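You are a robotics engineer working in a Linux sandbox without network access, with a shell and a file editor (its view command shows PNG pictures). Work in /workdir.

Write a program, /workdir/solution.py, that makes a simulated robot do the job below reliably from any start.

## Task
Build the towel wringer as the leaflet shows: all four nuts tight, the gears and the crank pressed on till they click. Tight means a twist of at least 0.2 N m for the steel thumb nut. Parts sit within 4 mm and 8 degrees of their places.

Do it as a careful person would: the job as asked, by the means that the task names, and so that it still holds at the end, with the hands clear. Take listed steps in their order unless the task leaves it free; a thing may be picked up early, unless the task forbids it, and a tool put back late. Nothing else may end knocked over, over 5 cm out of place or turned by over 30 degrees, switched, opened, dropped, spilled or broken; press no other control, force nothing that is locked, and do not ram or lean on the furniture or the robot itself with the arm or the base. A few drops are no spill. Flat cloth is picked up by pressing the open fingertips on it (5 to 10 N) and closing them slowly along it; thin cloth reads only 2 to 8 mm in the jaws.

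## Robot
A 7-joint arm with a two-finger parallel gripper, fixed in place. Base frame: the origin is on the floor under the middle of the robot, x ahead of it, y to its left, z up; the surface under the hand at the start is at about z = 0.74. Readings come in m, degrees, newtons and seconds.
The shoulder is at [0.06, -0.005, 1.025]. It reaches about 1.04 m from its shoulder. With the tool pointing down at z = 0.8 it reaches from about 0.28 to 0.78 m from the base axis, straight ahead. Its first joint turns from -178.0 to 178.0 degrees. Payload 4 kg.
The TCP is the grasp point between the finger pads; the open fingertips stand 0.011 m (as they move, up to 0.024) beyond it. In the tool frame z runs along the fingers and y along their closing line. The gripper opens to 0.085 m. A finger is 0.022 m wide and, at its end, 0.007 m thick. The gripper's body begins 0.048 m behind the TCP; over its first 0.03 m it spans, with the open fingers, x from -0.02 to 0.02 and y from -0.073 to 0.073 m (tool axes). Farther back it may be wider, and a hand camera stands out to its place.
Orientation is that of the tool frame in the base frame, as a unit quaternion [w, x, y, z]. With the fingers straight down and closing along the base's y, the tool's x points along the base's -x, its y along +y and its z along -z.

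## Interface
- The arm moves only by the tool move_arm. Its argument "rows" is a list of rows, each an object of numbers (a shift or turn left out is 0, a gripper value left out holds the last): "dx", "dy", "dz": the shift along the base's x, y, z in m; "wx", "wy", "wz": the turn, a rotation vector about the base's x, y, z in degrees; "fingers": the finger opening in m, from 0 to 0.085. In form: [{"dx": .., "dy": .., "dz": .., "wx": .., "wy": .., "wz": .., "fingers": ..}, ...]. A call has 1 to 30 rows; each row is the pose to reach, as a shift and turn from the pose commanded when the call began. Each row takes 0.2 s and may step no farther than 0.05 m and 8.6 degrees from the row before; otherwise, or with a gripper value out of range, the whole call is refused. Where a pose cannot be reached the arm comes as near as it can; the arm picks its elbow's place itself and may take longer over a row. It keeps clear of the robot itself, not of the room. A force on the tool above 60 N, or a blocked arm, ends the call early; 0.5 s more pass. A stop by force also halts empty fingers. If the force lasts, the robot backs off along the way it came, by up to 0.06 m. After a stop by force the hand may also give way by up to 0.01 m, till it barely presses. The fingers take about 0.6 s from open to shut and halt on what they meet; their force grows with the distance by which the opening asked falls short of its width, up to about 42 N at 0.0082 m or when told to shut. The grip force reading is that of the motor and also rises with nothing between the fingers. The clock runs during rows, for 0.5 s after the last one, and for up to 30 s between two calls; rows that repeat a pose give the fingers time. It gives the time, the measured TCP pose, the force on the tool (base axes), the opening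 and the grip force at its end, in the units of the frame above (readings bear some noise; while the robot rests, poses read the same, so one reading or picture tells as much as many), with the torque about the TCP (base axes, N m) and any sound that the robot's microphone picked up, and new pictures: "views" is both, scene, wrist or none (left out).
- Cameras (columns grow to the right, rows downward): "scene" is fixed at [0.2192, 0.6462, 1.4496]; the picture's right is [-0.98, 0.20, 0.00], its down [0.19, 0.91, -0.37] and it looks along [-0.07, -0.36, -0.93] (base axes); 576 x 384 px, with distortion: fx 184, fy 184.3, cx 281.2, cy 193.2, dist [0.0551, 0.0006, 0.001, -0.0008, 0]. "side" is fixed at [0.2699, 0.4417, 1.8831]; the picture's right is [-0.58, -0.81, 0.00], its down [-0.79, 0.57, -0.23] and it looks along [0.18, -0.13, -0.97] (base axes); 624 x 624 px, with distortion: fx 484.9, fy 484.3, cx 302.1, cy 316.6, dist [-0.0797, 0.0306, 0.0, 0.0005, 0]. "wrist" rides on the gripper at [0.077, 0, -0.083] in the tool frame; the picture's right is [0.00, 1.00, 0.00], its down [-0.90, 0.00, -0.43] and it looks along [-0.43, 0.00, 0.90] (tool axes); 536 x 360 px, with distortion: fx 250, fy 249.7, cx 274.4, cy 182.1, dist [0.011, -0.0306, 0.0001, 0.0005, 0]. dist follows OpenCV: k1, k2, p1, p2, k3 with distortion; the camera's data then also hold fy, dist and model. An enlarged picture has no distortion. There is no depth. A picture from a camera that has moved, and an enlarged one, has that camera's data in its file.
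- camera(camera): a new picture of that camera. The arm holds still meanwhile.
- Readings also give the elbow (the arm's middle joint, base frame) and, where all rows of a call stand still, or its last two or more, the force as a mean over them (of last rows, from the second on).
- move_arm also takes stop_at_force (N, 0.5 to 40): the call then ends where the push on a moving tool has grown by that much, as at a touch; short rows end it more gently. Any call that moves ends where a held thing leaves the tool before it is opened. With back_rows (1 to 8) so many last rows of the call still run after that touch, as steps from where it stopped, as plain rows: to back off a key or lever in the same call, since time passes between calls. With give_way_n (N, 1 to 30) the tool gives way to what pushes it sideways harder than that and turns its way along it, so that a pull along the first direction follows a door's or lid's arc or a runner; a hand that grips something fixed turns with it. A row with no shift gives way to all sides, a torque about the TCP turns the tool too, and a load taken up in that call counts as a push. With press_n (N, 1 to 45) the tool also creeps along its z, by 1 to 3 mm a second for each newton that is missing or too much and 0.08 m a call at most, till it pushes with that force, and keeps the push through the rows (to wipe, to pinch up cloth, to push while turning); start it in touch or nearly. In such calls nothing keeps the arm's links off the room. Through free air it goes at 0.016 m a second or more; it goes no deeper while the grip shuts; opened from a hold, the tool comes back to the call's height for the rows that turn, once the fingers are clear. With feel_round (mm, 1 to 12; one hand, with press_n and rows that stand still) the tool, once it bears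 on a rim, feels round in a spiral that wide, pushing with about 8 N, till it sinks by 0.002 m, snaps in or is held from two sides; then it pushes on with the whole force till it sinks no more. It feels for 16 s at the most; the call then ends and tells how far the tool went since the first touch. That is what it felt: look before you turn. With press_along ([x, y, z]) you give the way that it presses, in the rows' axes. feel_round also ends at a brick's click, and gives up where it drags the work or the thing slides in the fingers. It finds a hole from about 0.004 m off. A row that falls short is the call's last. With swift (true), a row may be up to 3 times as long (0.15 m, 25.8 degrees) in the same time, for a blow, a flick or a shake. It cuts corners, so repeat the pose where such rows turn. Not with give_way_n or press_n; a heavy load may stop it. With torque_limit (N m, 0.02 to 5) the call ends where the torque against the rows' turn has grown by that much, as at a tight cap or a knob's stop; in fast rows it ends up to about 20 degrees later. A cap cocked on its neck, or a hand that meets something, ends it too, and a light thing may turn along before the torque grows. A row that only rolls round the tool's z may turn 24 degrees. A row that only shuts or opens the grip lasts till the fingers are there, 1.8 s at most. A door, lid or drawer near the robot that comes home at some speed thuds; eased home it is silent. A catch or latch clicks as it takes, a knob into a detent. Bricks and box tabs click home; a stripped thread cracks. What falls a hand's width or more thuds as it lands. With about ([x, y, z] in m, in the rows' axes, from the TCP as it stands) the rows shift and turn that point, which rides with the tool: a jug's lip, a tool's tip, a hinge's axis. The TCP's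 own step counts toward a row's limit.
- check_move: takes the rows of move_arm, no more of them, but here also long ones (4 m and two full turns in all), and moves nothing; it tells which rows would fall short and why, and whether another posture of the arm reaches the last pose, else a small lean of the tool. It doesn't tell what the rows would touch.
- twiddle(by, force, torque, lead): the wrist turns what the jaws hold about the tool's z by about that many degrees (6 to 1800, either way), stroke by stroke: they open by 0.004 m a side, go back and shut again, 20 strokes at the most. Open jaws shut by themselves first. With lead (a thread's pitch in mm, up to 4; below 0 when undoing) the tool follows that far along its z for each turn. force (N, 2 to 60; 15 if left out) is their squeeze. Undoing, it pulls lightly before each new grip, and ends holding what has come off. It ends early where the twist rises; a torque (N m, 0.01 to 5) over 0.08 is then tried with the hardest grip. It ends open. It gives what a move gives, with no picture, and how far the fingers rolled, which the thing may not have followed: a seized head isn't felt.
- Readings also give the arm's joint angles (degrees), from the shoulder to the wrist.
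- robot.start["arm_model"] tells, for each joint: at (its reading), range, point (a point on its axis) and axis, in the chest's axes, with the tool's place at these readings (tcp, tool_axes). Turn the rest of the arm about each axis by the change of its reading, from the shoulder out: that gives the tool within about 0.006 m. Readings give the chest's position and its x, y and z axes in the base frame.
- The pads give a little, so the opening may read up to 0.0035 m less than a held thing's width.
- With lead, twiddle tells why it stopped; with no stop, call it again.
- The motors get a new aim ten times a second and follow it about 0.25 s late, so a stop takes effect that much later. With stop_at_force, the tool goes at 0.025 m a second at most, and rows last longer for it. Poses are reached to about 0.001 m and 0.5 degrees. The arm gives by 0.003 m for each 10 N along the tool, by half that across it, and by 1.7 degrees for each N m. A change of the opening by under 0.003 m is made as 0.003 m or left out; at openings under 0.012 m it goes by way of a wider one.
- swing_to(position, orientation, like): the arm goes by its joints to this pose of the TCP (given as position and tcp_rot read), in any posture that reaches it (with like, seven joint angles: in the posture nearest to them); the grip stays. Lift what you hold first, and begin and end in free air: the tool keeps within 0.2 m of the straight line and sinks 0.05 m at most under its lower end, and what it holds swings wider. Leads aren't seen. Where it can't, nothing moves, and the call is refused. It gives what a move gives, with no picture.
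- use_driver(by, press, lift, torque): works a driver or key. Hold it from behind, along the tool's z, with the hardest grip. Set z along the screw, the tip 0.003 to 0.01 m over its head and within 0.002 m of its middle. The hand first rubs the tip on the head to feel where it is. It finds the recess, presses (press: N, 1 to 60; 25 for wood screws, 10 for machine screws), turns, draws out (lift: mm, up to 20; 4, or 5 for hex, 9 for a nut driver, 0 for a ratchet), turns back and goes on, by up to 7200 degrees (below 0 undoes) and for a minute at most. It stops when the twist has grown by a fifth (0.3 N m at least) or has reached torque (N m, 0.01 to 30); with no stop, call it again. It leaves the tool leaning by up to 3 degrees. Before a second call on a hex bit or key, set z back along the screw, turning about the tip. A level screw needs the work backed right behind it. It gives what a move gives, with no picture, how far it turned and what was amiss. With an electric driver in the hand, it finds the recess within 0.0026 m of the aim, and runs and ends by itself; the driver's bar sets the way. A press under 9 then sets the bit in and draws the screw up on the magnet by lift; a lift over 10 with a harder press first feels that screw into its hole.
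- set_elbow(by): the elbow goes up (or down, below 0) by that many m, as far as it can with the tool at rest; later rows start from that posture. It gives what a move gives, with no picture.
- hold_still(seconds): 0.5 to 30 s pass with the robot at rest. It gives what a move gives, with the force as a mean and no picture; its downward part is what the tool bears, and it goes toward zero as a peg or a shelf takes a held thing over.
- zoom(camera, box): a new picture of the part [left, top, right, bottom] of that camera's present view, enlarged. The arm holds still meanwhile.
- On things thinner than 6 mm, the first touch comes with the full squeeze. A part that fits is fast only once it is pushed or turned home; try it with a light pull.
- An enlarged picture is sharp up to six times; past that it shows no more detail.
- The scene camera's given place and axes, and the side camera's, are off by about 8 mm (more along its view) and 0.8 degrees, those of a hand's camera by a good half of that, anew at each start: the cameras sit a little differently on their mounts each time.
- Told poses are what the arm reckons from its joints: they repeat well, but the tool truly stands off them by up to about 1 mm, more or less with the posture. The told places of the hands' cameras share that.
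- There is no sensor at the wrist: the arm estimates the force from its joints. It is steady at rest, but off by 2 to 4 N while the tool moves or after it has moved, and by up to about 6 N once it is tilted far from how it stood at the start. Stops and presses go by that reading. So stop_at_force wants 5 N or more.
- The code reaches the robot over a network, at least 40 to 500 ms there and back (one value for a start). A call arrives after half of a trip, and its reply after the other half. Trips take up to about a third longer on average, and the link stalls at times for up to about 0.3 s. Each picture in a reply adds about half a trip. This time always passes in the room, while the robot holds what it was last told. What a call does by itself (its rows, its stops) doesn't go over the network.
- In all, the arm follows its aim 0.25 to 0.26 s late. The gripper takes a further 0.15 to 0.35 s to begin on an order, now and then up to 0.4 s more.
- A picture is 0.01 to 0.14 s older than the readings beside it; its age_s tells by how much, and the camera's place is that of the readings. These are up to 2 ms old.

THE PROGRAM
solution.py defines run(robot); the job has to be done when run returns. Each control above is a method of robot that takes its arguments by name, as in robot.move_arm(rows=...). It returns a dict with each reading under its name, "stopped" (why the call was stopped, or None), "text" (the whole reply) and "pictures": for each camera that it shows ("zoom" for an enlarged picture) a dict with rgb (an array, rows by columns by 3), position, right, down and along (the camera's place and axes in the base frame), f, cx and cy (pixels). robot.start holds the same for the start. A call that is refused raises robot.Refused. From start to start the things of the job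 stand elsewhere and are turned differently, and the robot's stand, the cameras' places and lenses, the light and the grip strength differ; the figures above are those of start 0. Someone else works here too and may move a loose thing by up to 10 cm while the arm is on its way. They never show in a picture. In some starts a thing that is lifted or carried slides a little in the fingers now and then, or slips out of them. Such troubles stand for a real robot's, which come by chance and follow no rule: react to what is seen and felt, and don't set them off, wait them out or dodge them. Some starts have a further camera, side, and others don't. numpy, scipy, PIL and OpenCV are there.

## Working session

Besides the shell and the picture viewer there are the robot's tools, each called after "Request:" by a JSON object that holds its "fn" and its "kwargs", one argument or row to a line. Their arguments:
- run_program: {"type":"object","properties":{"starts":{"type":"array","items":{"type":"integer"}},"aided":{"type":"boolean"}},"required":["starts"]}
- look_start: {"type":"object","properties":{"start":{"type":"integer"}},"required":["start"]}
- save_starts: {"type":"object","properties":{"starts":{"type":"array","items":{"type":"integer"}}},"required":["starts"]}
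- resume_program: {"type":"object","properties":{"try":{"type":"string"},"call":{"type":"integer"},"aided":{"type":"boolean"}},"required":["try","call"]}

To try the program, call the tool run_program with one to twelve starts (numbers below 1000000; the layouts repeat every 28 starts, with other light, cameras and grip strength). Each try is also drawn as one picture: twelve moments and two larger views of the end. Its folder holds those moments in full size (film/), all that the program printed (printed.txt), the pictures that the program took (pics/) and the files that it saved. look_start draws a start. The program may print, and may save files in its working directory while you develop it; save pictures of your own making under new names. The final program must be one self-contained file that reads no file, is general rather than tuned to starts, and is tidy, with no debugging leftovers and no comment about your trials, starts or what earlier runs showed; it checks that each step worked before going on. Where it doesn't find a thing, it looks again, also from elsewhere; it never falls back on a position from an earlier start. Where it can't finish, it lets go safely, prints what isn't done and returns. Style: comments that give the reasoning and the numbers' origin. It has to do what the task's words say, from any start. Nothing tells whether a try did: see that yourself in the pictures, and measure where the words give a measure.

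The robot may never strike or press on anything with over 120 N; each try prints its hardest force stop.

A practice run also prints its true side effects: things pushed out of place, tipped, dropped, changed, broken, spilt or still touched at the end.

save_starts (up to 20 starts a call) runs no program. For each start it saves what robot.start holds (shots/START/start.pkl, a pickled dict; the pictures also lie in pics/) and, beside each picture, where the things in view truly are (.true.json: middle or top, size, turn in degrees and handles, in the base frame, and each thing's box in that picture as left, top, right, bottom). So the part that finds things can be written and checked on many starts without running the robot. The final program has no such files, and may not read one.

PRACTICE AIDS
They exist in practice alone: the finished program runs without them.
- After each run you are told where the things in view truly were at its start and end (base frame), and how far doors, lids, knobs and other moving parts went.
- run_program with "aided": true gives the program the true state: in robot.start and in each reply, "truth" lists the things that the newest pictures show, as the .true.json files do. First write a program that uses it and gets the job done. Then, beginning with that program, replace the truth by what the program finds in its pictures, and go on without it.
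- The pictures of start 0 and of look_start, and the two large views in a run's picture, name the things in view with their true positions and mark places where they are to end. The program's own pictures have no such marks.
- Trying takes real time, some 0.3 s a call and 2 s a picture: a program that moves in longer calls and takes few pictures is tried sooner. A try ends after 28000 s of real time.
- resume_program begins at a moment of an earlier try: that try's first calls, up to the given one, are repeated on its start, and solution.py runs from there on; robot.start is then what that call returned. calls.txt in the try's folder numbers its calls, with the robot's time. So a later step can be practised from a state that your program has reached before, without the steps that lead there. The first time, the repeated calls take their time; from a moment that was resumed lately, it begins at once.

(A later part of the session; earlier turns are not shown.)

View /workdir/m.jpg

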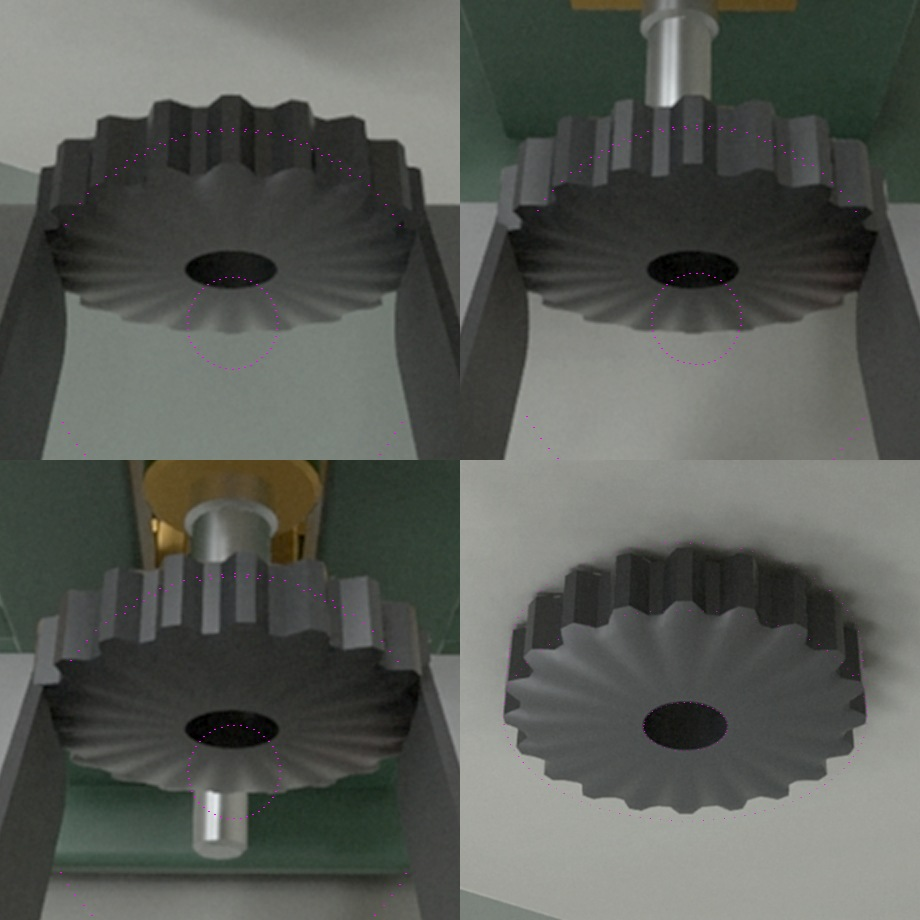

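```bash
cd /workdir && ls && wc -l src/*.py && cat src/a_geom.py src/b_view.py
```

```text
ba.py
base0.py
body.py
cal.py
cands.py
d1.txt
d2.txt
dev.py
devhead.py
dry
dry.py
dry.sh
dry_all.txt
ed.py
ev.sh
fitframe.py
fitparts.py
holds.py
insp.py
lay.py
lg.sh
log.txt
ls_truth.py
m.jpg
m1.jpg
m56_1.npy
m56_2.npy
mk.sh
mont.py
pics
pk.py
rbody.py
res.py
runs
scores.py
shots
solution.py
src
src_034
start0
t.py
top.py
top0.jpg
top1.jpg
topv.py
   184 src/a_geom.py
   247 src/b_view.py
   263 src/c_parts.py
   208 src/d_arm.py
   115 src/e_scene.py
   298 src/f_grasp.py
   364 src/g_look.py
   162 src/h_work.py
   428 src/i_build.py
  2269 total
import copy
import itertools
from collections import namedtuple
from functools import cached_property, lru_cache
from operator import itemgetter

import cv2
import numpy as np
from scipy.spatial import ConvexHull
from scipy.spatial.transform import Rotation

# ---------------------------------------------------------------------------------------------
# Geometry. Lengths are in mm, angles in degrees, poses are 4 x 4 matrices.
# ---------------------------------------------------------------------------------------------

X, Y, Z = np.eye(3)
inv = np.linalg.inv
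norm = np.linalg.norm
first = itemgetter(0)


def unit(v):
    return v / np.maximum(norm(v, axis=-1, keepdims=True), 1e-12)


def shift(x=0.0, y=0.0, z=0.0):
    pose = np.eye(4)
    pose[:3, 3] = x, y, z
    return pose


def turn(rotvec, about=(0, 0, 0)):
    pose = np.eye(4)
    pose[:3, :3] = cv2.Rodrigues(np.radians(np.asarray(rotvec, float)))[0]
    pose[:3, 3] = about - pose[:3, :3] @ about
    return pose


def rotvec_of(pose):
    return Rotation.from_matrix(pose[:3, :3]).as_rotvec(degrees=True)


def apply(pose, points):
    return np.asarray(points, float) @ pose[:3, :3].T + pose[:3, 3]


def from_axes(x, y, z, origin):
    u, _, vt = np.linalg.svd(np.column_stack([x, y, z]))
    pose = shift(*origin)
    pose[:3, :3] = u @ vt
    return pose


def heading(v):
    return np.degrees(np.arctan2(v[1], v[0]))


def levelled(pose):
    """The pose that stands level at z = 0 under this one."""
    return shift(*pose[:2, 3]) @ turn(heading(pose[:, 0]) * Z)


def wrap(angle, period=360):
    return (angle + period / 2) % period - period / 2


def angle_between(a, b):
    return np.degrees(np.arccos(np.clip(unit(a) @ unit(b), -1, 1)))


def across(v):
    """Two unit vectors at right angles to v (or to each row of v) and to each other."""
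    a = unit(np.cross(v, np.eye(3)[np.argmin(np.abs(v), axis=-1)]))
    return a, np.cross(unit(v), a)


class Box:
    """A cuboid between the given x, y and z limits."""

    def __init__(self, xs, ys, zs):
        self.low, self.high = np.sort(np.array([xs, ys, zs], float)).T
        self.planes = np.column_stack([np.r_[np.eye(3), -np.eye(3)], np.r_[self.high, -self.low]])
        self.corners = np.array(list(itertools.product(*zip(self.low, self.high))))

    def edges(self, step):
        for a, b in itertools.combinations(self.corners, 2):
            if np.count_nonzero(a != b) == 1:
                yield line(a, b, step)

    def limbs(self, eye, step):
        return []


class Rod:
    """A cylinder or cut cone from point a to point b."""

    def __init__(self, a, b, radius, end_radius=None):
        self.a, self.b = np.array(a, float), np.array(b, float)
        self.ra, self.rb = radius, radius if end_radius is None else end_radius
        self.axis = unit(self.b - self.a)
        self.slope = (self.ra - self.rb) / norm(self.b - self.a)
        # For hiding and touching it counts as the inscribed twelve-sided prism.
        out = ring((0, 0, 0), self.axis, 1, np.inf)[0]
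        sides = unit(out + self.slope * self.axis)
        reach = np.sum(sides * (self.a + out * self.ra * np.cos(np.pi / 12)), axis=1)
        self.planes = np.r_[np.column_stack([sides, reach]),
                            [np.r_[self.axis, self.axis @ self.b]],
                            [np.r_[-self.axis, -self.axis @ self.a]]]
        self.corners = np.r_[self.a + out * self.ra, self.b + out * self.rb]

    def edges(self, step):
        return [ring(self.a, self.axis, self.ra, step), ring(self.b, self.axis, self.rb, step)]

    def limbs(self, eye, step):
        """The two lines along which the sight from eye grazes the mantle."""
        along = (eye - self.a) @ self.axis
        side = eye - self.a - along * self.axis
        cos = (self.ra - self.slope * along) / max(norm(side), 1e-6)
        if abs(cos) > 0.95:
            return []
        outs = [cos * unit(side) + sign * np.sqrt(1 - cos ** 2) * np.cross(self.axis, unit(side))
                for sign in (1, -1)]
        return [line(self.a + out * self.ra, self.b + out * self.rb, step) for out in outs]


def line(a, b, step):
    """Points about step apart on a straight edge, and its direction at each."""
    count = max(1, round(norm(b - a) / step))
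    return a + np.outer((np.arange(count) + 0.5) / count, b - a), np.tile(unit(b - a), (count, 1))


def ring(centre, axis, radius, step):
    """Points about step apart on a circle (twelve at least), and its direction at each."""
    u, v = across(np.asarray(axis, float))
    angles = np.linspace(0, 2 * np.pi, max(12, round(2 * np.pi * radius / step)), endpoint=False)
    out = np.outer(np.cos(angles), u) + np.outer(np.sin(angles), v)
    return centre + radius * out, np.cross(axis, out)


class Shape:
    """A rigid thing: a union of convex solids, and the rims (centre, axis, radius) of its holes."""

    def __init__(self, solids, rims=(), step=2.0):
        self.solids, self.step = solids, step
        self.corners = np.vstack([s.corners for s in solids])
        self.centre = (self.corners.min(0) + self.corners.max(0)) / 2
        self.half = self.corners.max(0) - self.centre
        self.radius = norm(self.corners - self.centre, axis=1).max()
        self.planes = np.vstack([s.planes for s in solids])
        self.first_plane = np.cumsum([0] + [len(s.planes) for s in solids[:-1]])
        points, tangents = map(np.vstack, zip(*[e for s in solids for e in s.edges(step)]))
        # Where half of a small circle round an edge is solid, it is only a seam in a flat face;
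        # where all of it is, the edge is buried.
        u, v = across(tangents)
        solid = sum(self.distance(points + 0.2 * (np.cos(a) * u + np.sin(a) * v)) < 0
                    for a in (np.arange(8) + 0.5) * np.pi / 4)
        real = (solid != 4) & (solid != 8)
        pieces = [(points[real], tangents[real])] + [ring(*rim, step / 2) for rim in rims]
        self.points, self.tangents = map(np.vstack, zip(*pieces))
        self.feelers = np.vstack([self.corners, points[real][::max(1, int(4 / step))]])

    def distance(self, points):
        """A lower bound on each point's distance from the shape; below 0 inside."""
        heights = points @ self.planes[:, :3].T - self.planes[:, 3]
        return np.maximum.reduceat(heights, self.first_plane, axis=1).min(axis=1)

    def hides(self, eye, points, grow=-0.1):
        """Which of the sight lines from eye to the points pass through the (grown) shape."""
        sights = unit(points - eye)
        if norm(np.cross(sights, self.centre - eye), axis=1).min() > self.radius + 2 * grow:
            return np.zeros(len(points), bool)
        room = self.planes[:, 3] + grow - self.planes[:, :3] @ eye
        rate = (points - eye) @ self.planes[:, :3].T
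        cut = room / np.where(np.abs(rate) < 1e-9, 1e-9, rate)
        enter = np.maximum.reduceat(np.where(rate <= -1e-9, cut, 0), self.first_plane, axis=1)
        leave = np.minimum.reduceat(np.where(rate > -1e-9, cut, 1), self.first_plane, axis=1)
        return (np.maximum(enter, 0) < np.minimum(leave, 1)).any(axis=1)

    def outline(self, eye):
        """The edge points and their directions that show from eye, all in the shape's axes."""
        limbs = [limb for s in self.solids for limb in s.limbs(eye, self.step)]
        points, tangents = map(np.vstack, zip((self.points, self.tangents), *limbs))
        shown = ~self.hides(eye, points)
        return points[shown], tangents[shown]


# ---------------------------------------------------------------------------------------------
# Pictures, and fitting shapes to their edges.
# ---------------------------------------------------------------------------------------------

# Each material's log(red / green) and log(blue / green), less those of the grey table, and the
# spread about that. Taken against the table, they hold in light of any colour.
HUES = {"green": (-0.35, -0.13, 0.09), "blue": (-0.14, 0.30, 0.09), "wood": (0.17, -0.32, 0.09),
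        "brass": (0.32, -0.80, 0.25), "red": (0.75, -0.05, 0.17), "brown": (0.45, -0.30, 0.13),
        "grey": (-0.01, 0.04, 0.13)}


def table_colour(pictures):
    """The commonest colour above the fingers: the median of an ever closer choice of pixels."""
    pixels = np.vstack([rgb[:240:4, ::4].reshape(-1, 3) for rgb in pictures]) + 1.0
    for _ in range(3):
        off = np.log(pixels / np.median(pixels, axis=0))
        off = norm(off - 0.8 * off.mean(axis=1, keepdims=True), axis=1)     # shade counts little
        pixels = pixels[off <= np.percentile(off, 70)]
    return np.median(pixels, axis=0)


class View:
    """A picture without distortion, and its camera.

    white is the table's colour. The told place of the camera is corrected by mount in its own
    axes, and by error, which comes from the arm's joints, in the room's.
    """

    def __init__(self, picture, white, mount=np.eye(4), error=np.eye(4)):
        self.rgb, self.white = np.ascontiguousarray(picture["rgb"], np.uint8), white
        self.size = np.array(self.rgb.shape[1::-1])
        self.told = from_axes(picture["right"], picture["down"], picture["along"],
                              1000 * np.asarray(picture["position"]))
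        self.pose = error @ self.told @ mount
        self.focal = np.array([picture["f"], picture.get("fy", picture["f"])])
        # The told centre counts from the corner of the first pixel, arrays from its middle.
        self.middle = np.array([picture["cx"], picture["cy"]]) - 0.5
        if np.any(picture.get("dist", 0)):
            lens = np.vstack([np.column_stack([np.diag(self.focal), self.middle]), Z])
            maps = cv2.initUndistortRectifyMap(lens, np.array(picture["dist"], float), None, lens,
                                               self.rgb.shape[1::-1], cv2.CV_32FC1)
            self.rgb = cv2.remap(self.rgb, *maps, cv2.INTER_CUBIC, borderMode=cv2.BORDER_REPLICATE)
        self.hand = []          # (shape, pose) of the fingers and of what they hold
        self.blockers = []      # (shape, pose) of whatever else may hide things
        self.paints = {}

    @property
    def eye(self):
        return self.pose[:3, 3]

    @cached_property
    def halved(self):
        """This view at half the size, in which large things are found sooner."""
        (f, fy), (cx, cy) = self.focal / 2, (self.middle + 0.5) / 2
        picture = dict(zip(("right", "down", "along"), self.pose[:3].T), f=f, fy=fy, cx=cx, cy=cy,
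                       rgb=cv2.resize(self.rgb, None, fx=0.5, fy=0.5, interpolation=cv2.INTER_AREA),
                       position=self.eye / 1000)
        return View(picture, self.white)

    @cached_property
    def tones(self):
        """Brightness and two colour differences; the root evens out edges in light and shade."""
        mix = np.float32([[1 / 3, 1 / 3, 1 / 3], [0.8, -0.8, 0], [0.4, 0.4, -0.8]])
        return 22 * np.sqrt(cv2.GaussianBlur(self.rgb.astype(np.float32), (0, 0), 0.8) + 10) @ mix.T

    @cached_property
    def grain(self):
        """The edge strength that the camera's noise alone gives."""
        rows = self.tones[::12]
        return 0.75 * np.median(norm(rows[:, 2:] - rows[:, :-2], axis=2))

    @cached_property
    def edge_maps(self):
        """For normals at 0, 22.5, ... degrees: how clear (0-1) an edge lies within a pixel."""
        down, right = np.gradient(self.tones, axis=(0, 1))
        slopes = [norm(np.float32(np.cos(a)) * right + np.float32(np.sin(a)) * down, axis=2)
                  for a in np.arange(8) * np.pi / 8]
        maps = []
        for k, slope in enumerate(slopes):
            crest = (slope / (cv2.dilate(slope, np.ones((3, 3))) + 1e-6)) ** 3
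            strength = np.maximum(slope - 1.5 * slopes[k - 4] - self.grain, 0)
            maps.append(cv2.dilate(crest * strength / (strength + 1.5), np.ones((3, 3))))
        return np.stack(maps)

    def paint(self, name):
        """How much (0-1) each pixel looks like a material."""
        if name not in self.paints:
            rgb = np.log(cv2.GaussianBlur(self.rgb / self.white, (0, 0), 0.7) + 0.02)
            *hue, spread = HUES.get(name, HUES["grey"])
            seen = rgb[..., ::2] - rgb[..., 1:2]
            depth = np.clip(seen @ hue / np.dot(hue, hue), 0.7, 1.6)    # paler in glare
            like = np.exp(-0.5 * (norm(seen - depth[..., None] * hue, axis=2) / spread) ** 3)
            if name == "print":
                like = np.clip(cv2.blur(self.edge_maps.max(0), (31, 31)) * 3 - 0.3, 0, 1)
            elif name not in HUES:
                # Colourless things differ from the table round them in brightness alone.
                span = self.focal[0] * (0.05 if name == "hole" else 0.6)
                small = cv2.resize(self.rgb, None, fx=min(1, 25 / span), fy=min(1, 25 / span),
                                   interpolation=cv2.INTER_AREA)
                around = cv2.resize(cv2.medianBlur(small, int(min(span, 25)) | 1), tuple(self.size))
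                bright = np.mean(rgb - np.log(around / self.white + 0.02), axis=2)
                like = {"white": like * np.clip(bright / 0.15, 0, 1),
                        "black": np.sqrt(like) * np.clip(-bright / 0.25 - 1, 0, 1),
                        "hole": np.clip(-bright / 0.25 - 0.2, 0, 1)}[name]
            self.paints[name] = like.astype(np.float32)
        return self.paints[name]

    def project(self, points):
        local = (np.asarray(points, float) - self.eye) @ self.pose[:3, :3]
        return self.middle + self.focal * local[..., :2] / np.maximum(local[..., 2:], 1.0)

    def on_level(self, pixels, height):
        xy = (np.reshape(pixels, (-1, 2)) - self.middle) / self.focal
        rays = np.column_stack([xy, np.ones(len(xy))]) @ self.pose[:3, :3].T
        return self.eye + rays * ((height - self.eye[2]) / np.minimum(rays[:, 2:], -1e-3))

    def scale(self, point):
        """Pixels per mm at a point."""
        return self.focal[0] / max((point - self.eye) @ self.pose[:3, 2], 50)

    def covers(self, pixels, margin=0):
        return np.all((pixels >= margin) & (pixels <= self.size - 1 - margin), axis=-1)

    def sees(self, points, margin=4):
        """Which points are in the picture and not behind a blocker."""
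        seen = self.covers(self.project(points), margin)
        for shape, pose in self.hand + self.blockers:
            if seen.any():
                back = inv(pose)
                seen[seen] = ~shape.hides(apply(back, self.eye), apply(back, points[seen]), 1.0)
        return seen

    def silhouette(self, bodies, height):
        """A mask of the pixels that show those pieces of some bodies that rise above a height."""
        mask = np.zeros(self.rgb.shape[:2], np.uint8)
        for shape, pose in bodies:
            for solid in shape.solids:
                corners = apply(pose, solid.corners)
                if corners[:, 2].max() > height:
                    pixels = self.project(corners).clip(-2e4, 2e4).round().astype(np.int32)
                    cv2.fillConvexPoly(mask, cv2.convexHull(pixels), 1)
        return cv2.dilate(mask, np.ones((3, 3))) > 0

    def trace(self, shape, pose):
        """The shape's edge points that show here: in the room, as pixels, and their normals."""
        points, tangents = shape.outline(apply(inv(pose), self.eye))
        points, tangents = apply(pose, points), tangents @ pose[:3, :3].T
        end_on = np.abs(np.sum(tangents * unit(points - self.eye), axis=1)) > 0.97
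        points, tangents = points[~end_on], tangents[~end_on]
        pixels = self.project(points)
        return points, pixels, unit(self.project(points + tangents) - pixels)[:, ::-1] * (1, -1)

    def find_edges(self, pixels, normals, reach):
        """The offsets of the three best edges along each normal, and how clear each is (0-1)."""
        steps = np.arange(-reach - 2, reach + 3)[None, :, None]
        profile = 0
        for side in (-1.5, 0, 1.5):
            at = (pixels + side * normals[:, ::-1] * (1, -1))[:, None] + steps * normals[:, None]
            profile = profile + cv2.remap(self.tones, at.astype(np.float32), None,
                                          cv2.INTER_LINEAR, borderMode=cv2.BORDER_REPLICATE)
        strength = norm(profile[:, 2:] - profile[:, :-2], axis=2) / 6
        left, mid, right = strength[:, :-2], strength[:, 1:-1], strength[:, 2:]
        peaks = np.where((mid >= left) & (mid > right), np.maximum(mid - self.grain, 0), 0)
        offsets = np.arange(-reach, reach + 1) + np.clip(
            0.5 * (right - left) / np.maximum(2 * mid - left - right, 1e-6), -0.5, 0.5)
        best = np.argsort(-peaks, axis=1)[:, :3]
        peaks = np.take_along_axis(peaks, best, 1)
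        clear = peaks / (peaks + 1.5) * np.sqrt(peaks / np.maximum(peaks[:, :1], 1e-6))
        return np.take_along_axis(offsets, best, 1), clear


class Match:
    """The edges that a view shows within reach (mm) of a shape's outline."""

    def __init__(self, view, shape, pose, reach):
        points, pixels, normals = view.trace(shape, pose)
        seen = view.sees(points)
        self.view, self.points, self.shown = view, points[seen], seen.mean()
        if seen.any():
            self.slopes = np.column_stack([
                np.sum((view.project(self.points + 0.1 * axis) - pixels[seen]) * normals[seen], 1)
                for axis in (X, Y, Z)]) * 10
            self.reach = max(2.5, reach * view.scale(self.points.mean(0)))
            self.offsets, self.clear = view.find_edges(pixels[seen], normals[seen],
                                                       int(np.ceil(self.reach)))

    def rates(self, basis):
        """How many pixels each point moves for a mm along, or a degree about, the basis' axes."""
        slopes = self.slopes @ basis[:3, :3]
        return np.hstack([slopes, np.radians(np.cross(apply(inv(basis), self.points), slopes))])

    def pull(self, moved, width):
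        """Where the edges draw points that have moved so far, and with what weight.

        Edges beyond about width * reach count as other things'. Neighbouring points share their
        errors, so a whole outline is weighed like 40 points.
        """
        spread = width * self.reach
        near = self.clear * np.exp(-0.5 * ((self.offsets - moved[:, None]) / spread) ** 2) + 1e-9
        total = near.sum(1)
        weight = total / (total + 0.5) / spread ** 2 * 40 / (len(total) + 40)
        return (near * self.offsets).sum(1) / total, weight

    def support(self):
        """For each point, how clear (0-1) an edge lies on it."""
        return np.max(self.clear * np.exp(-0.5 * (self.offsets / (0.35 * self.reach)) ** 2), axis=1)


def matches_of(views, shape, pose, reach):
    found = [Match(view, shape, pose, reach) for view in views]
    return [match for match in found if len(match.points)]


def settle(matches, rates, doubt, so_far):
    """The step of some unknowns that lays the outlines on the edges; doubt is their prior."""
    step = np.zeros(len(doubt))
    for width in (0.7, 0.5, 0.4, 0.3, 0.3, 0.25):
        normal, right = np.diag(1 / np.square(doubt)), -so_far / np.square(doubt)
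        for match, rate in zip(matches, rates):
            goal, weight = match.pull(rate @ step, width)
            normal += rate.T @ (rate * weight[:, None])
            right += rate.T @ (goal * weight)
        step = np.linalg.solve(normal, right)
    return step


def motion(step):
    return shift(*step[:3]) @ turn(step[3:])


def fit(views, shape, pose, doubt, reaches, basis=None):
    """Refine a pose on the views' edges; also gives the share of its outline that they bear out.

    doubt tells by how much it may be off, along and about the axes of basis (by default the
    room's axes at its middle); reaches tells how far edges are sought in each round.
    """
    basis = shift(*apply(pose, shape.centre)) if basis is None else basis
    local, moved = inv(basis) @ pose, np.zeros(6)
    for reach in reaches:
        matches = matches_of(views, shape, pose, reach)
        here = basis @ shift(*moved[:3])
        moved = moved + settle(matches, [m.rates(here) for m in matches], doubt, moved)
        pose = basis @ motion(moved) @ local
    support = [m.support() for m in matches_of(views, shape, pose, 1.2)]
    return pose, sum(s.sum() for s in support) / (sum(len(s) for s in support) + 10)
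```

```bash
cd /workdir && cat src/c_parts.py src/d_arm.py
```

```text
# ---------------------------------------------------------------------------------------------
# The kit. Sizes were measured by fitting these shapes to enlarged pictures from several sides.
# ---------------------------------------------------------------------------------------------

SIDES = (1, -1)
CORNERS = tuple(itertools.product(SIDES, SIDES))


def slab(half_x, half_y, bottom, top):
    return Box((-half_x, half_x), (-half_y, half_y), (bottom, top))


def mirrored(xs, ys, zs):
    """A box and those of its mirror images in x and y that differ from it."""
    spans = {(tuple(sorted(s * np.array(xs))), tuple(sorted(t * np.array(ys)))) for s, t in CORNERS}
    return [Box(x, y, zs) for x, y in sorted(spans)]


def lathe(*profile, at=(0, 0)):
    """A turned piece with the given (z, radius) profile."""
    return [Rod((*at, a[0]), (*at, b[0]), a[1], b[1])
            for a, b in zip(profile, profile[1:]) if a[0] != b[0]]


def holes(places, radius, *heights):
    return [((*place, z), Z, radius) for place in places for z in heights]


class Kind:
    """What is known of one kind of thing.

    body maps materials to the solids by which it is sought; the first one leads the search.
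    details are further solids. period is the turn about its z that leaves it unchanged (0 if it
    is round). It is laid out turned by laid, with its lowest point raised over the table; tipped
    lists the other turns in which it can come to rest, and wobble is the doubt about those. sure
    is the edge support from which it counts as seen: chance edges give up to 0.35, a well
    modelled thing 0.5 and more. bore gives the heights of the two mouths of a dark bore.
    """

    def __init__(self, name, count, body, details=(), rims=(), period=180, step=1.5,
                 laid=(0 * Z,), raised=0, tipped=(), wobble=0, skin=None, bore=(), sure=0.42):
        self.name, self.count, self.period = name, count, period
        self.wobble, self.bore, self.sure = wobble, bore, sure
        solids = [solid for group in body.values() for solid in group]
        self.shape = Shape(solids + list(details), rims, step)
        self.rough = Shape(solids, rims, self.shape.radius / 7)
        self.skin = skin or {name: self.inside(group) for name, group in body.items()}
        self.laid = [self.resting(turn(rotvec), raised) for rotvec in laid]
        self.rests = [self.resting(turn(rotvec), 0) for rotvec in (*laid, *tipped)]

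    @staticmethod
    def inside(solids):
        shape = Shape(solids, step=100)
        points = np.random.default_rng(0).uniform(shape.corners.min(0), shape.corners.max(0),
                                                  (1500, 3))
        return points[shape.distance(points) < -0.5][:30]

    def foot(self, pose):
        return apply(pose, self.shape.corners)[:, 2].min()

    def resting(self, pose, height):
        return shift(z=height - self.foot(pose)) @ pose

    def looks(self, pose):
        """The materials that show from above in a pose, each with points of it."""
        if self.bore and abs(pose[2, 2]) > 0.9:
            return {"hole": np.array([self.bore[int(pose[2, 2] > 0)] * Z]), **self.skin}
        return self.skin


UPRIGHT_X, STUD_Y, PEG_Y = 100, 28, 66.1
STUDS = [(s * UPRIGHT_X, t * STUD_Y) for s, t in CORNERS]
PEGS = [(s * UPRIGHT_X, t * PEG_Y) for s, t in CORNERS]

FRAME = Kind(
    "frame", 1, step=4, sure=0.35,
    body={"green": [slab(125, 70, 0, 11), *mirrored((92.2, 107.8), (-35.6, 35.6), (1, 64.3)),
                    *mirrored((92.2, 107.8), (12.8, 35.6), (64.3, 152.5)),
                    *mirrored((92.2, 107.8), (35.6, 84.7), (84, 94.3))]},
    details=[*mirrored((82.8, 85.6), (-32, 32), (1, 14.3)),
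             *mirrored((24.6, 82.8), (29.2, 32), (1, 14.3)),
             *[rod for at in STUDS for rod in
               lathe((152.5, 6), (180, 6), (180, 2.9), (200.5, 2.9), (202, 2), at=at)],
             *[rod for at in PEGS for rod in lathe((94.3, 2.8), (106, 2.8), (108, 1.6), at=at)]])
PAN = Kind(
    "drip pan", 1, step=2, tipped=(180 * X, 90 * X), sure=0.33,     # its edges are mere glints
    body={"grey": [slab(76, 23, 0, 1.6), *mirrored((-76, 76), (25, 27), (1.6, 21)),
                   *mirrored((78, 80), (-23, 23), (1.6, 21))]})
BLOCK = Kind(
    "bearing block", 2, step=1, tipped=(90 * X, 90 * Y, 180 * X),
    body={"brass": [slab(11.35, 11.85, 0, 11.7), *mirrored((-11.35, 11.35), (6.7, 11.85), (11.7, 26)),
                    *mirrored((8.7, 11.35), (11.85, 16.9), (0, 26))]})
LOWER_ROLLER = Kind(
    "lower roller", 1, period=0, step=2, laid=(90 * Y,), raised=5.6,
    body={"white": lathe((-86, 22), (86, 22))},
    details=[*lathe((-113.5, 5.9), (-88, 5.9), (-88, 20), (-86, 22)),
             *lathe((86, 22), (88, 20), (88, 5.9), (113.5, 5.9), (113.5, 5), (127.5, 5),
                    (127.5, 4), (142.5, 4), (143.5, 3))])
UPPER_ROLLER = Kind(
    "upper roller", 1, period=0, step=2, laid=(90 * Y,), raised=5.6,
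    body={"blue": lathe((-86, 22), (86, 22))},
    details=[*[rod for s in SIDES for rod in lathe(*[(s * z, r) for z, r in (
                 (86, 22), (88, 20), (88, 15), (90.3, 15), (90.3, 11.7), (109, 11.7), (109, 5.9),
                 (113.5, 5.9))])],
             *lathe((113.5, 5), (123.5, 5), (124.5, 4))])
BOARD = Kind(
    "feed board", 2, step=2, raised=18, body={"wood": [slab(113, 22, 0, 8)]},
    rims=holes([(s * UPRIGHT_X, 0) for s in SIDES], 3.8, 0, 8))
SADDLE = Kind(
    "pressure saddle", 2, step=1, tipped=(90 * X, 90 * Y, 143 * X, 128 * Y, 180 * X),
    body={"white": [slab(11.4, 11.9, 4.7, 13.8), *mirrored((8.7, 11.4), (11.9, 16.9), (4.7, 13.8)),
                    *lathe((13.8, 4.9), (22, 4.9))]},
    details=[*mirrored((-8.6, 8.6), (8, 11.8), (0, 4.7)), *lathe((22, 4.9), (24, 3.5))])
SPRING = Kind(
    "spring", 2, period=0, step=1, raised=1, tipped=(90 * Y,),
    body={"red": lathe((1, 8.7), (25, 8.7))}, rims=holes([(0, 0)], 5.4, 1, 25))
BRIDGE = Kind(
    "bridge", 1, step=2, raised=18, rims=holes(STUDS, 3.9, 0, 8),
    body={"green": [slab(86.3, 16, 0, 8), *mirrored((86.3, 114), (-39.9, 39.9), (0, 8))]})
NUT = Kind(
    "thumb nut", 4, period=0, step=1, tipped=(90 * Y, 180 * Y), bore=(1, 14),
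    body={"grey": lathe((0, 7), (4.4, 7), (4.4, 12.4), (15, 12.4))},
    rims=holes([(0, 0)], 4, 0) + holes([(0, 0)], 3.3, 15))
GEAR = Kind(
    "gear", 2, period=0, sure=0.3,      # its teeth are not modelled
    body={"black": lathe((0, 22.8), (10, 22.8))}, rims=holes([(0, 0)], 5.3, 0, 10))
CRANK = Kind(
    "crank", 1, period=360, laid=(90 * X, -90 * X, 0 * X), rims=holes([(0, 0)], 4.1, 0, 16),
    wobble=(0, 0, 0.7, 3, 3, 0),        # it lies on its hub and its handle
    body={"brown": lathe((13, 9), (45, 9.4), at=(61, 0)),
          "green": [*lathe((0, 11), (16, 11)), Box((8, 61), (-7, 7), (0, 7))]},
    details=[*lathe((0, 7), (7, 7), (7, 6), (13, 9), at=(61, 0)),
             *lathe((45, 9.4), (56, 5.9), at=(61, 0))])

# The rollers look alike end for end but for these shaft ends, which take the gears.
SHAFT_ENDS = {LOWER_ROLLER: Shape(lathe((128, 4), (143, 4)), step=1),
              UPPER_ROLLER: Shape(lathe((120, 5), (124, 5)), step=1)}

# An A3 sheet that leans back by 30 degrees, ruled into three rows.
LEAFLET = Kind(
    "leaflet", 1, period=360, step=10, sure=0.3, laid=(60 * X,),
    body={"print": [Box((-210, 210), (0, 297), (-1.5, 0)), Box((-203, 203), (8, 94), (0, 0.2)),
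                    Box((-203, 203), (181, 267), (0, 0.2))]},
    skin={"print": np.array([(x, y, 0) for x in range(-175, 176, 25) for y in (25, 70)])})

# What stays on the table, in the axes of the thing that it bears.
FIXTURES = {
    LEAFLET: Shape([Box((-210, 210), (0, 297), (-120, -2))], step=10),
    BRIDGE: Shape([slab(60, 24, -18, -14), *mirrored((47, 60), (-24, 24), (-14, 0))], step=4),
    BOARD: Shape([slab(70, 38, -18, -15), *mirrored((57, 70), (-38, 38), (-14, 0))], step=4),
    **dict.fromkeys(SHAFT_ENDS, Shape([Box((14, 28), (-40, 40), (-68, 68))], step=4))}

# The large ones come first, as each find hides its pixels from the later searches.
KINDS = (FRAME, LEAFLET, BRIDGE, UPPER_ROLLER, LOWER_ROLLER, BOARD, CRANK, GEAR, BLOCK, SPRING,
         PAN, SADDLE, NUT)

# The doubt about the pose of a thing that lies on the table, and of one that fell on other things.
ON_TABLE, ASKEW = (5, 5, 0.01, 0.01, 0.01, 8), (5, 5, 6, 8, 8, 8)
# The heights of those: the frame's base, the laden racks, the boards, the posts and the bridge.
LEDGES = (12, 26, 103, 150, 188)


def scan(view, kind, rest, props=()):
    """Likely poses, with their scores, of a kind that lies as rest does, on one of props if given."""
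    blockers = view.hand + view.blockers
    view = view.halved if kind.shape.radius > 100 else view
    looks = kind.looks(rest)
    material, points = next(iter(looks.items()))
    anchor, foot = apply(rest, points.mean(0)), kind.foot(rest)
    free = ~view.silhouette(blockers, foot + 2)
    scale = view.scale(view.on_level(view.middle, anchor[2])[0])
    girth = max(0.3, 0.3 * scale * np.median(np.std(points, axis=0)))
    like = cv2.GaussianBlur(view.paint(material) * free, (0, 0), girth)
    # A thing's middle may be a bore or in shade, and the frame's covered by what is built in.
    like = cv2.morphologyEx(like, cv2.MORPH_DILATE if kind is FRAME else cv2.MORPH_CLOSE,
                            np.ones((1 + int((90 if kind is FRAME else 12) * scale),) * 2))
    edgy = cv2.GaussianBlur(view.edge_maps.max(0) * free, (0, 0), 0.4 * scale * kind.shape.radius)
    stride = 2 if len(points) > 1 else 1
    spots = view.on_level(
        stride * np.argwhere(((like > 0.45) & (edgy > 0.08))[::stride, ::stride])[:, ::-1],
        anchor[2])
    out = norm((spots - SHOULDER)[:, :2], axis=1)
    spots = spots[(out > 245) & (out < 1150)]      # past the robot's own stand, and not too far
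    if props:
        spots = spots[np.min([shape.distance(apply(inv(pose), spots + (foot - anchor[2]) * Z))
                              for shape, pose in props], axis=0) < 5 + kind.shape.radius / 3]
    # What is hidden or outside the picture counts neither for nor much against a pose.
    layers = [np.where(free, layer, 0.2) for layer in view.edge_maps]
    layers += [np.where(free, view.paint(name), 0.3) for name in looks]
    layers = np.pad(np.float32(layers), ((0, 0), (1, 1), (1, 1)), constant_values=0.25)
    period = kind.period if abs(rest[2, 2]) > 0.99 else 360 if kind.period else 180
    yaws = np.arange(0, max(period, 1), np.degrees(2.5 / (scale * kind.shape.radius)))
    found = []
    # Within a tile the outline is seen from much the same side.
    tiles = (spots[:, :2] // 150) @ (1, 100)
    for tile in (spots[tiles == key] for key in np.unique(tiles)):
        moves = np.float32((tile - tile.mean(0)) @ view.pose[:3, :3]).T[:, :, None]

        def gather(points, layer):
            x, y, z = moves + np.float32((points - view.eye) @ view.pose[:3, :3]).T[:, None]
            column, row = (
                (along / z * np.float32(focal) + np.float32(middle + 1.5)).clip(0, int(size) + 1)
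                .astype(np.int32) for along, focal, middle, size
                in zip((x, y), view.focal, view.middle, view.size))
            return layers.take((np.int32(layer) * layers.shape[1] + row) * layers.shape[2]
                               + column).mean(1)

        for yaw in yaws:
            pose = shift(*tile.mean(0)) @ turn(yaw * Z) @ shift(*-anchor) @ rest
            if kind is LEAFLET and abs(wrap(heading(pose[:, 1]) - heading(tile[0]))) > 50:
                continue        # it stands facing the reader
            points, _, normals = view.trace(kind.rough, pose)
            some = slice(None, None, len(points) // 70 + 1)
            score = gather(points[some], np.round(heading(normals[some].T) / 22.5) % 8)
            for layer, skin in enumerate(looks.values(), 8):
                score *= gather(apply(pose, skin), layer) ** (1 / len(looks))
            found += [(score[k], tile[k], yaw)
                      for k in np.argsort(-score)[:max(3, 200 // len(yaws))] if score[k] > 0.08]
    peaks = []
    for score, spot, yaw in sorted(found, key=first, reverse=True):
        if all(norm(spot - other) > 15 or abs(wrap(yaw - turned, period or 1)) > 40
               for _, other, turned in peaks):
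            peaks.append((score, spot, yaw))
            if len(peaks) == kind.count + 9:
                break
    return [(score, shift(*spot) @ turn(yaw * Z) @ shift(*-anchor) @ rest)
            for score, spot, yaw in peaks]


def likeness(views, kind, pose):
    """How well (0-1) the colours at a pose suit the kind."""
    shares = []
    for name, skin in kind.looks(pose).items():
        values = []
        for view in views:
            points = apply(pose, skin)
            column, row = view.project(points[view.sees(points)]).round().astype(int).T
            values += list(view.paint(name)[row, column])
        shares.append(np.mean(values) if values else 0.3)
    return np.prod(shares) ** (1 / len(shares))


def candidates(views, kind, rests, props=()):
    """Poses of a kind that the views bear out together, the best first, with their scores."""
    guesses = [(score, pose, index) for index, view in enumerate(views) for rest in rests
               for score, pose in scan(view, kind, rest, props)]
    if not guesses:
        return []
    scores, poses, sources = map(np.array, zip(*guesses))
    centres = (poses @ np.r_[kind.shape.centre, 1])[:, :3]
    near = norm(centres[:, None] - centres, axis=2) < 7 + kind.shape.radius / 15
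    # What truly lies on the table turns up at the same spot in several views.
    votes = sum(np.max(near * scores * (sources == index), axis=1) for index in set(sources))
    chosen = []
    for k in np.argsort(-scores * np.sqrt(votes)):
        if near[k, chosen].sum() < 3 and len(chosen) < 8 + 5 * kind.count:
            chosen.append(k)
    found = [fit(views, kind.shape, pose, ASKEW if props else ON_TABLE, (6, 4, 2))
             for pose in poses[chosen]]
    return sorted(((support * likeness(views, kind, pose), pose) for pose, support in found),
                  key=first, reverse=True)


# ---------------------------------------------------------------------------------------------
# The arm and the hand.
# ---------------------------------------------------------------------------------------------

# The lengths follow from robot.start["arm_model"]; the limits are its ranges less a reserve.
SHOULDER = np.array([60.0, 0.0, 1025.0])
UPPER_ARM, OFFSET, FOREARM, WRIST_TO_TCP = 420.8, 11.8, 314.3, 309.5
LINKS = (0 * Z, UPPER_ARM * Z - OFFSET * Y, OFFSET * Y, FOREARM * Z, 0 * Z, WRIST_TO_TCP * Z, 0 * Z)
JOINT_AXES = (Z, Y, -Z, Y, -Z, Y, -Z)
JOINT_LIMITS = np.array([93, 120, 170, 140, 167, 112, 167])     # the first: short of the mast
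STRAIGHTEST_ELBOW = 12
STEEPEST_UPPER_ARM = 6      # upright, the first and third joints wander against each other

# The hand camera's nominal pose in the tool frame, for choosing where to look from.
CAMERA = from_axes(Y, (-0.903, 0, -0.429), (-0.429, 0, 0.903), (77, 0, -83))
FINGERS_DOWN = turn(180 * X)
WIDE_OPEN = 85


class Trouble(Exception):
    """A step did not work out; the message tells what was seen or felt."""


def fingertip(opening):
    """How far the fingertips stand beyond the TCP: they swing on links 57 mm long."""
    return 24 - 57.15 * (0.9945 - np.sqrt(1 - ((opening / 2 - 6) / 57.15) ** 2))


@lru_cache(maxsize=None)
def finger_shape(opening):
    tip, half = fingertip(opening), opening / 2
    return Shape([*mirrored((-11, 11), (half, half + 7.5), (tip - 38, tip)),
                  *mirrored((-8, 8), (half + 7, half + 15), (tip - 38, tip - 6)),
                  *mirrored((-14, 14), (half + 1, half + 32), (tip - 64, tip - 36)),
                  *mirrored((-20, 20), (0.6 * half, 62 + 0.13 * opening), (-110, tip - 59)),
                  slab(20, 40, -110, -68)], step=5)


# The gripping faces of the open fingers, as the camera shows them.
PAD_FACES = Shape(mirrored((-11, 11), (42.85, 42.9), (-26.5, 10.9)), step=1)


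# The gripper's base, the wrist, and the camera housings on it.
WRIST_SHAPE = Shape([*lathe((-90, 39), (-135, 39), (-135, 48), (-360, 48)),
                     Box((38, 100), (-13, 13), (-130, -80)), Box((38, 80), (-47, 47), (-176, -137)),
                     Box((-58, -37), (-20, 20), (-136, -80))], step=10)


def chain(joints):
    """The pose before each joint, and last the tool's."""
    poses = [shift(*SHOULDER)]
    for angle, axis, link in zip(joints, JOINT_AXES, LINKS):
        poses.append(poses[-1] @ turn(angle * axis) @ shift(*link))
    return poses[:-1] + [poses[-1] @ turn(180 * Z)]


def tool_pose(joints):
    return chain(joints)[-1]


def pose_error(joints, offsets):
    """What takes a told pose to the true one, where the joints stand offsets beyond their readings."""
    return tool_pose(joints + offsets) @ inv(tool_pose(joints))


def allowed(joints):
    # Bent the other way, the wrist is kept near straight: getting farther takes a wide sweep.
    return np.all(np.abs(joints) <= JOINT_LIMITS) and joints[1] > STEEPEST_UPPER_ARM and joints[5] > -45


def posture(pose, bend=1):
    """Joint angles for a tool pose, elbow up and wrist bent to the side bend; None if none."""
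    wrist = pose[:3, 3] - WRIST_TO_TCP * pose[:3, 2] - SHOULDER
    cos = (wrist @ wrist - UPPER_ARM ** 2 - FOREARM ** 2) / (2 * UPPER_ARM * FOREARM)
    if abs(cos) > np.cos(np.radians(STRAIGHTEST_ELBOW)):
        return None
    bearing, elbow = heading(wrist), np.degrees(np.arccos(cos))
    shoulder = (heading((wrist[2], norm(wrist[:2])))
                - heading((UPPER_ARM + FOREARM * cos, FOREARM * np.sqrt(1 - cos ** 2))))
    rest = (turn(bearing * Z) @ turn((shoulder + elbow) * Y))[:3, :3].T @ pose[:3, :3]
    joints = np.array([bearing, shoulder, 0, elbow, -heading(bend * rest[:, 2]),
                       bend * angle_between(rest[:, 2], Z), heading(bend * rest[2])])
    return joints if allowed(joints) else None


def strain(joints):
    """How awkward a posture is: near a limit, with a stretched elbow or a straight wrist."""
    return (np.sum((joints / JOINT_LIMITS) ** 8) + max(0, 1.6 - joints[3] / 25)
            + max(0, 3 - abs(joints[5]) / 8) + 3 * (joints[5] < 0))


def best_posture(pose):
    """The posture with the wrist bent the usual way, else the other one, else None."""
    usual = posture(pose)
    return posture(pose, -1) if usual is None else usual


def follows(joints, poses):
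    """Whether the arm gets from a posture (or None) through near poses without a leap of a joint."""
    for pose in poses if joints is not None else ():
        before, joints = joints, posture(pose, np.sign(joints[5]) or 1)
        if joints is None or np.abs(joints - before).max() > 50:
            return False
    return joints is not None


def between(start, end, step, turn_step=8.0):
    """Poses evenly spaced on the straight way after start, up to end."""
    move, rotvec = end[:3, 3] - start[:3, 3], rotvec_of(end @ inv(start))
    count = max(1, int(np.ceil(max(norm(move) / step, norm(rotvec) / turn_step))))
    return [shift(*move * k / count) @ turn(rotvec * k / count, start[:3, 3]) @ start
            for k in range(1, count + 1)]


def sweep(start, end):
    """Postures 2.5 degrees apart on the line in the joints from start to end."""
    return np.linspace(start, end, 2 + int(np.abs(end - start).max() / 2.5))


class Arm:
    """The robot's calls, in mm and poses.

    Rows count from the pose last commanded, which is not told, and round which the arm scatters
    by 0.3 mm. It is kept in aim: taken from the reading where the robot has set it itself, and
    then bettered by the mean of further readings.
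    """

    def __init__(self, robot):
        self.robot, self.reply = robot, robot.start
        self.offsets = np.zeros(7)      # by how much the joints truly stand beyond their readings
        self.aim, self.readings = self.pose, 1
        self.heard = ""

    @property
    def error(self):
        return pose_error(self.joints, self.offsets)

    @property
    def pose(self):
        pose = shift(*1000 * np.array(self.reply["position"]))
        pose[:3, :3] = Rotation.from_quat(np.roll(self.reply["tcp_rot"], -1)).as_matrix()
        return self.error @ pose

    @property
    def joints(self):
        return np.array(self.reply["joint angles"])

    @property
    def opening(self):
        return 1000 * self.reply["width"]

    def call(self, name, **arguments):
        """Make a call that moves the arm; gives why it was stopped, or None."""
        try:
            self.reply = getattr(self.robot, name)(**arguments)
        except self.robot.Refused as refusal:
            raise Trouble(f"{name} was refused: {refusal}") from None
        self.aim, self.readings = self.pose, 1
        self.heard += str(self.reply.get("heard", ""))
        return self.reply["stopped"]

    def trim(self):
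        """Count the last reading toward aim; the tool must stand free."""
        self.readings = min(self.readings + 1, 4)
        miss = np.r_[(self.pose - self.aim)[:3, 3], rotvec_of(self.pose @ inv(self.aim))]
        miss /= self.readings
        self.aim = shift(*miss[:3]) @ turn(miss[3:], self.aim[:3, 3]) @ self.aim

    def follow(self, poses, opening=None, **options):
        for done in range(0, len(poses), 30):
            start, *part = inv(self.error) @ [self.aim, *poses[done:done + 30]]     # as told
            rows, readings = [], self.readings
            for pose in part:
                values = np.r_[(pose - start)[:3, 3] / 1000, rotvec_of(pose @ inv(start))]
                rows.append(dict(zip(("dx", "dy", "dz", "wx", "wy", "wz"), values.tolist())))
                if opening is not None:
                    rows[-1]["fingers"] = float(min(opening, WIDE_OPEN)) / 1000
            if self.call("move_arm", rows=rows, **options):
                break
            if set(options) <= {"stop_at_force", "torque_limit"}:
                self.aim, self.readings = self.error @ part[-1], readings
        return self.reply["stopped"]

    def move(self, pose, step=30, turn_step=8.0, **options):
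        """Go straight to a pose, step mm a row; the last row is doubled to let the arm settle."""
        return self.follow(between(self.aim, pose, step, turn_step) + [pose], **options)

    def grip(self, opening):
        self.follow([self.aim], opening)

    def swing(self, joints):
        """Go to a posture on a line in the joints."""
        poses = [tool_pose(step) for step in sweep(self.joints, joints)]
        # swing_to keeps to that line only where the tool neither strays nor dips much on it.
        stray = np.array([pose[:3, 3] for pose in poses])
        stray -= np.linspace(stray[0], stray[-1], len(stray))
        if norm(stray, axis=1).max() > 150 or stray[:, 2].min() < -35:
            return self.swing((self.joints + joints) / 2) or self.swing(joints)
        quaternion = np.roll(Rotation.from_matrix(poses[-1][:3, :3]).as_quat(), 1)
        try:
            return self.call("swing_to", position=(poses[-1][:3, 3] / 1000).tolist(),
                             orientation=quaternion.tolist(), like=joints.tolist())
        except Trouble:
            # Rows take the tool the same way, but leave the elbow's place to the arm.
            return self.follow([pose for start, end in zip([self.aim] + poses[1:], poses[1:])
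                                for pose in between(start, end, 30)] + poses[-1:])
```

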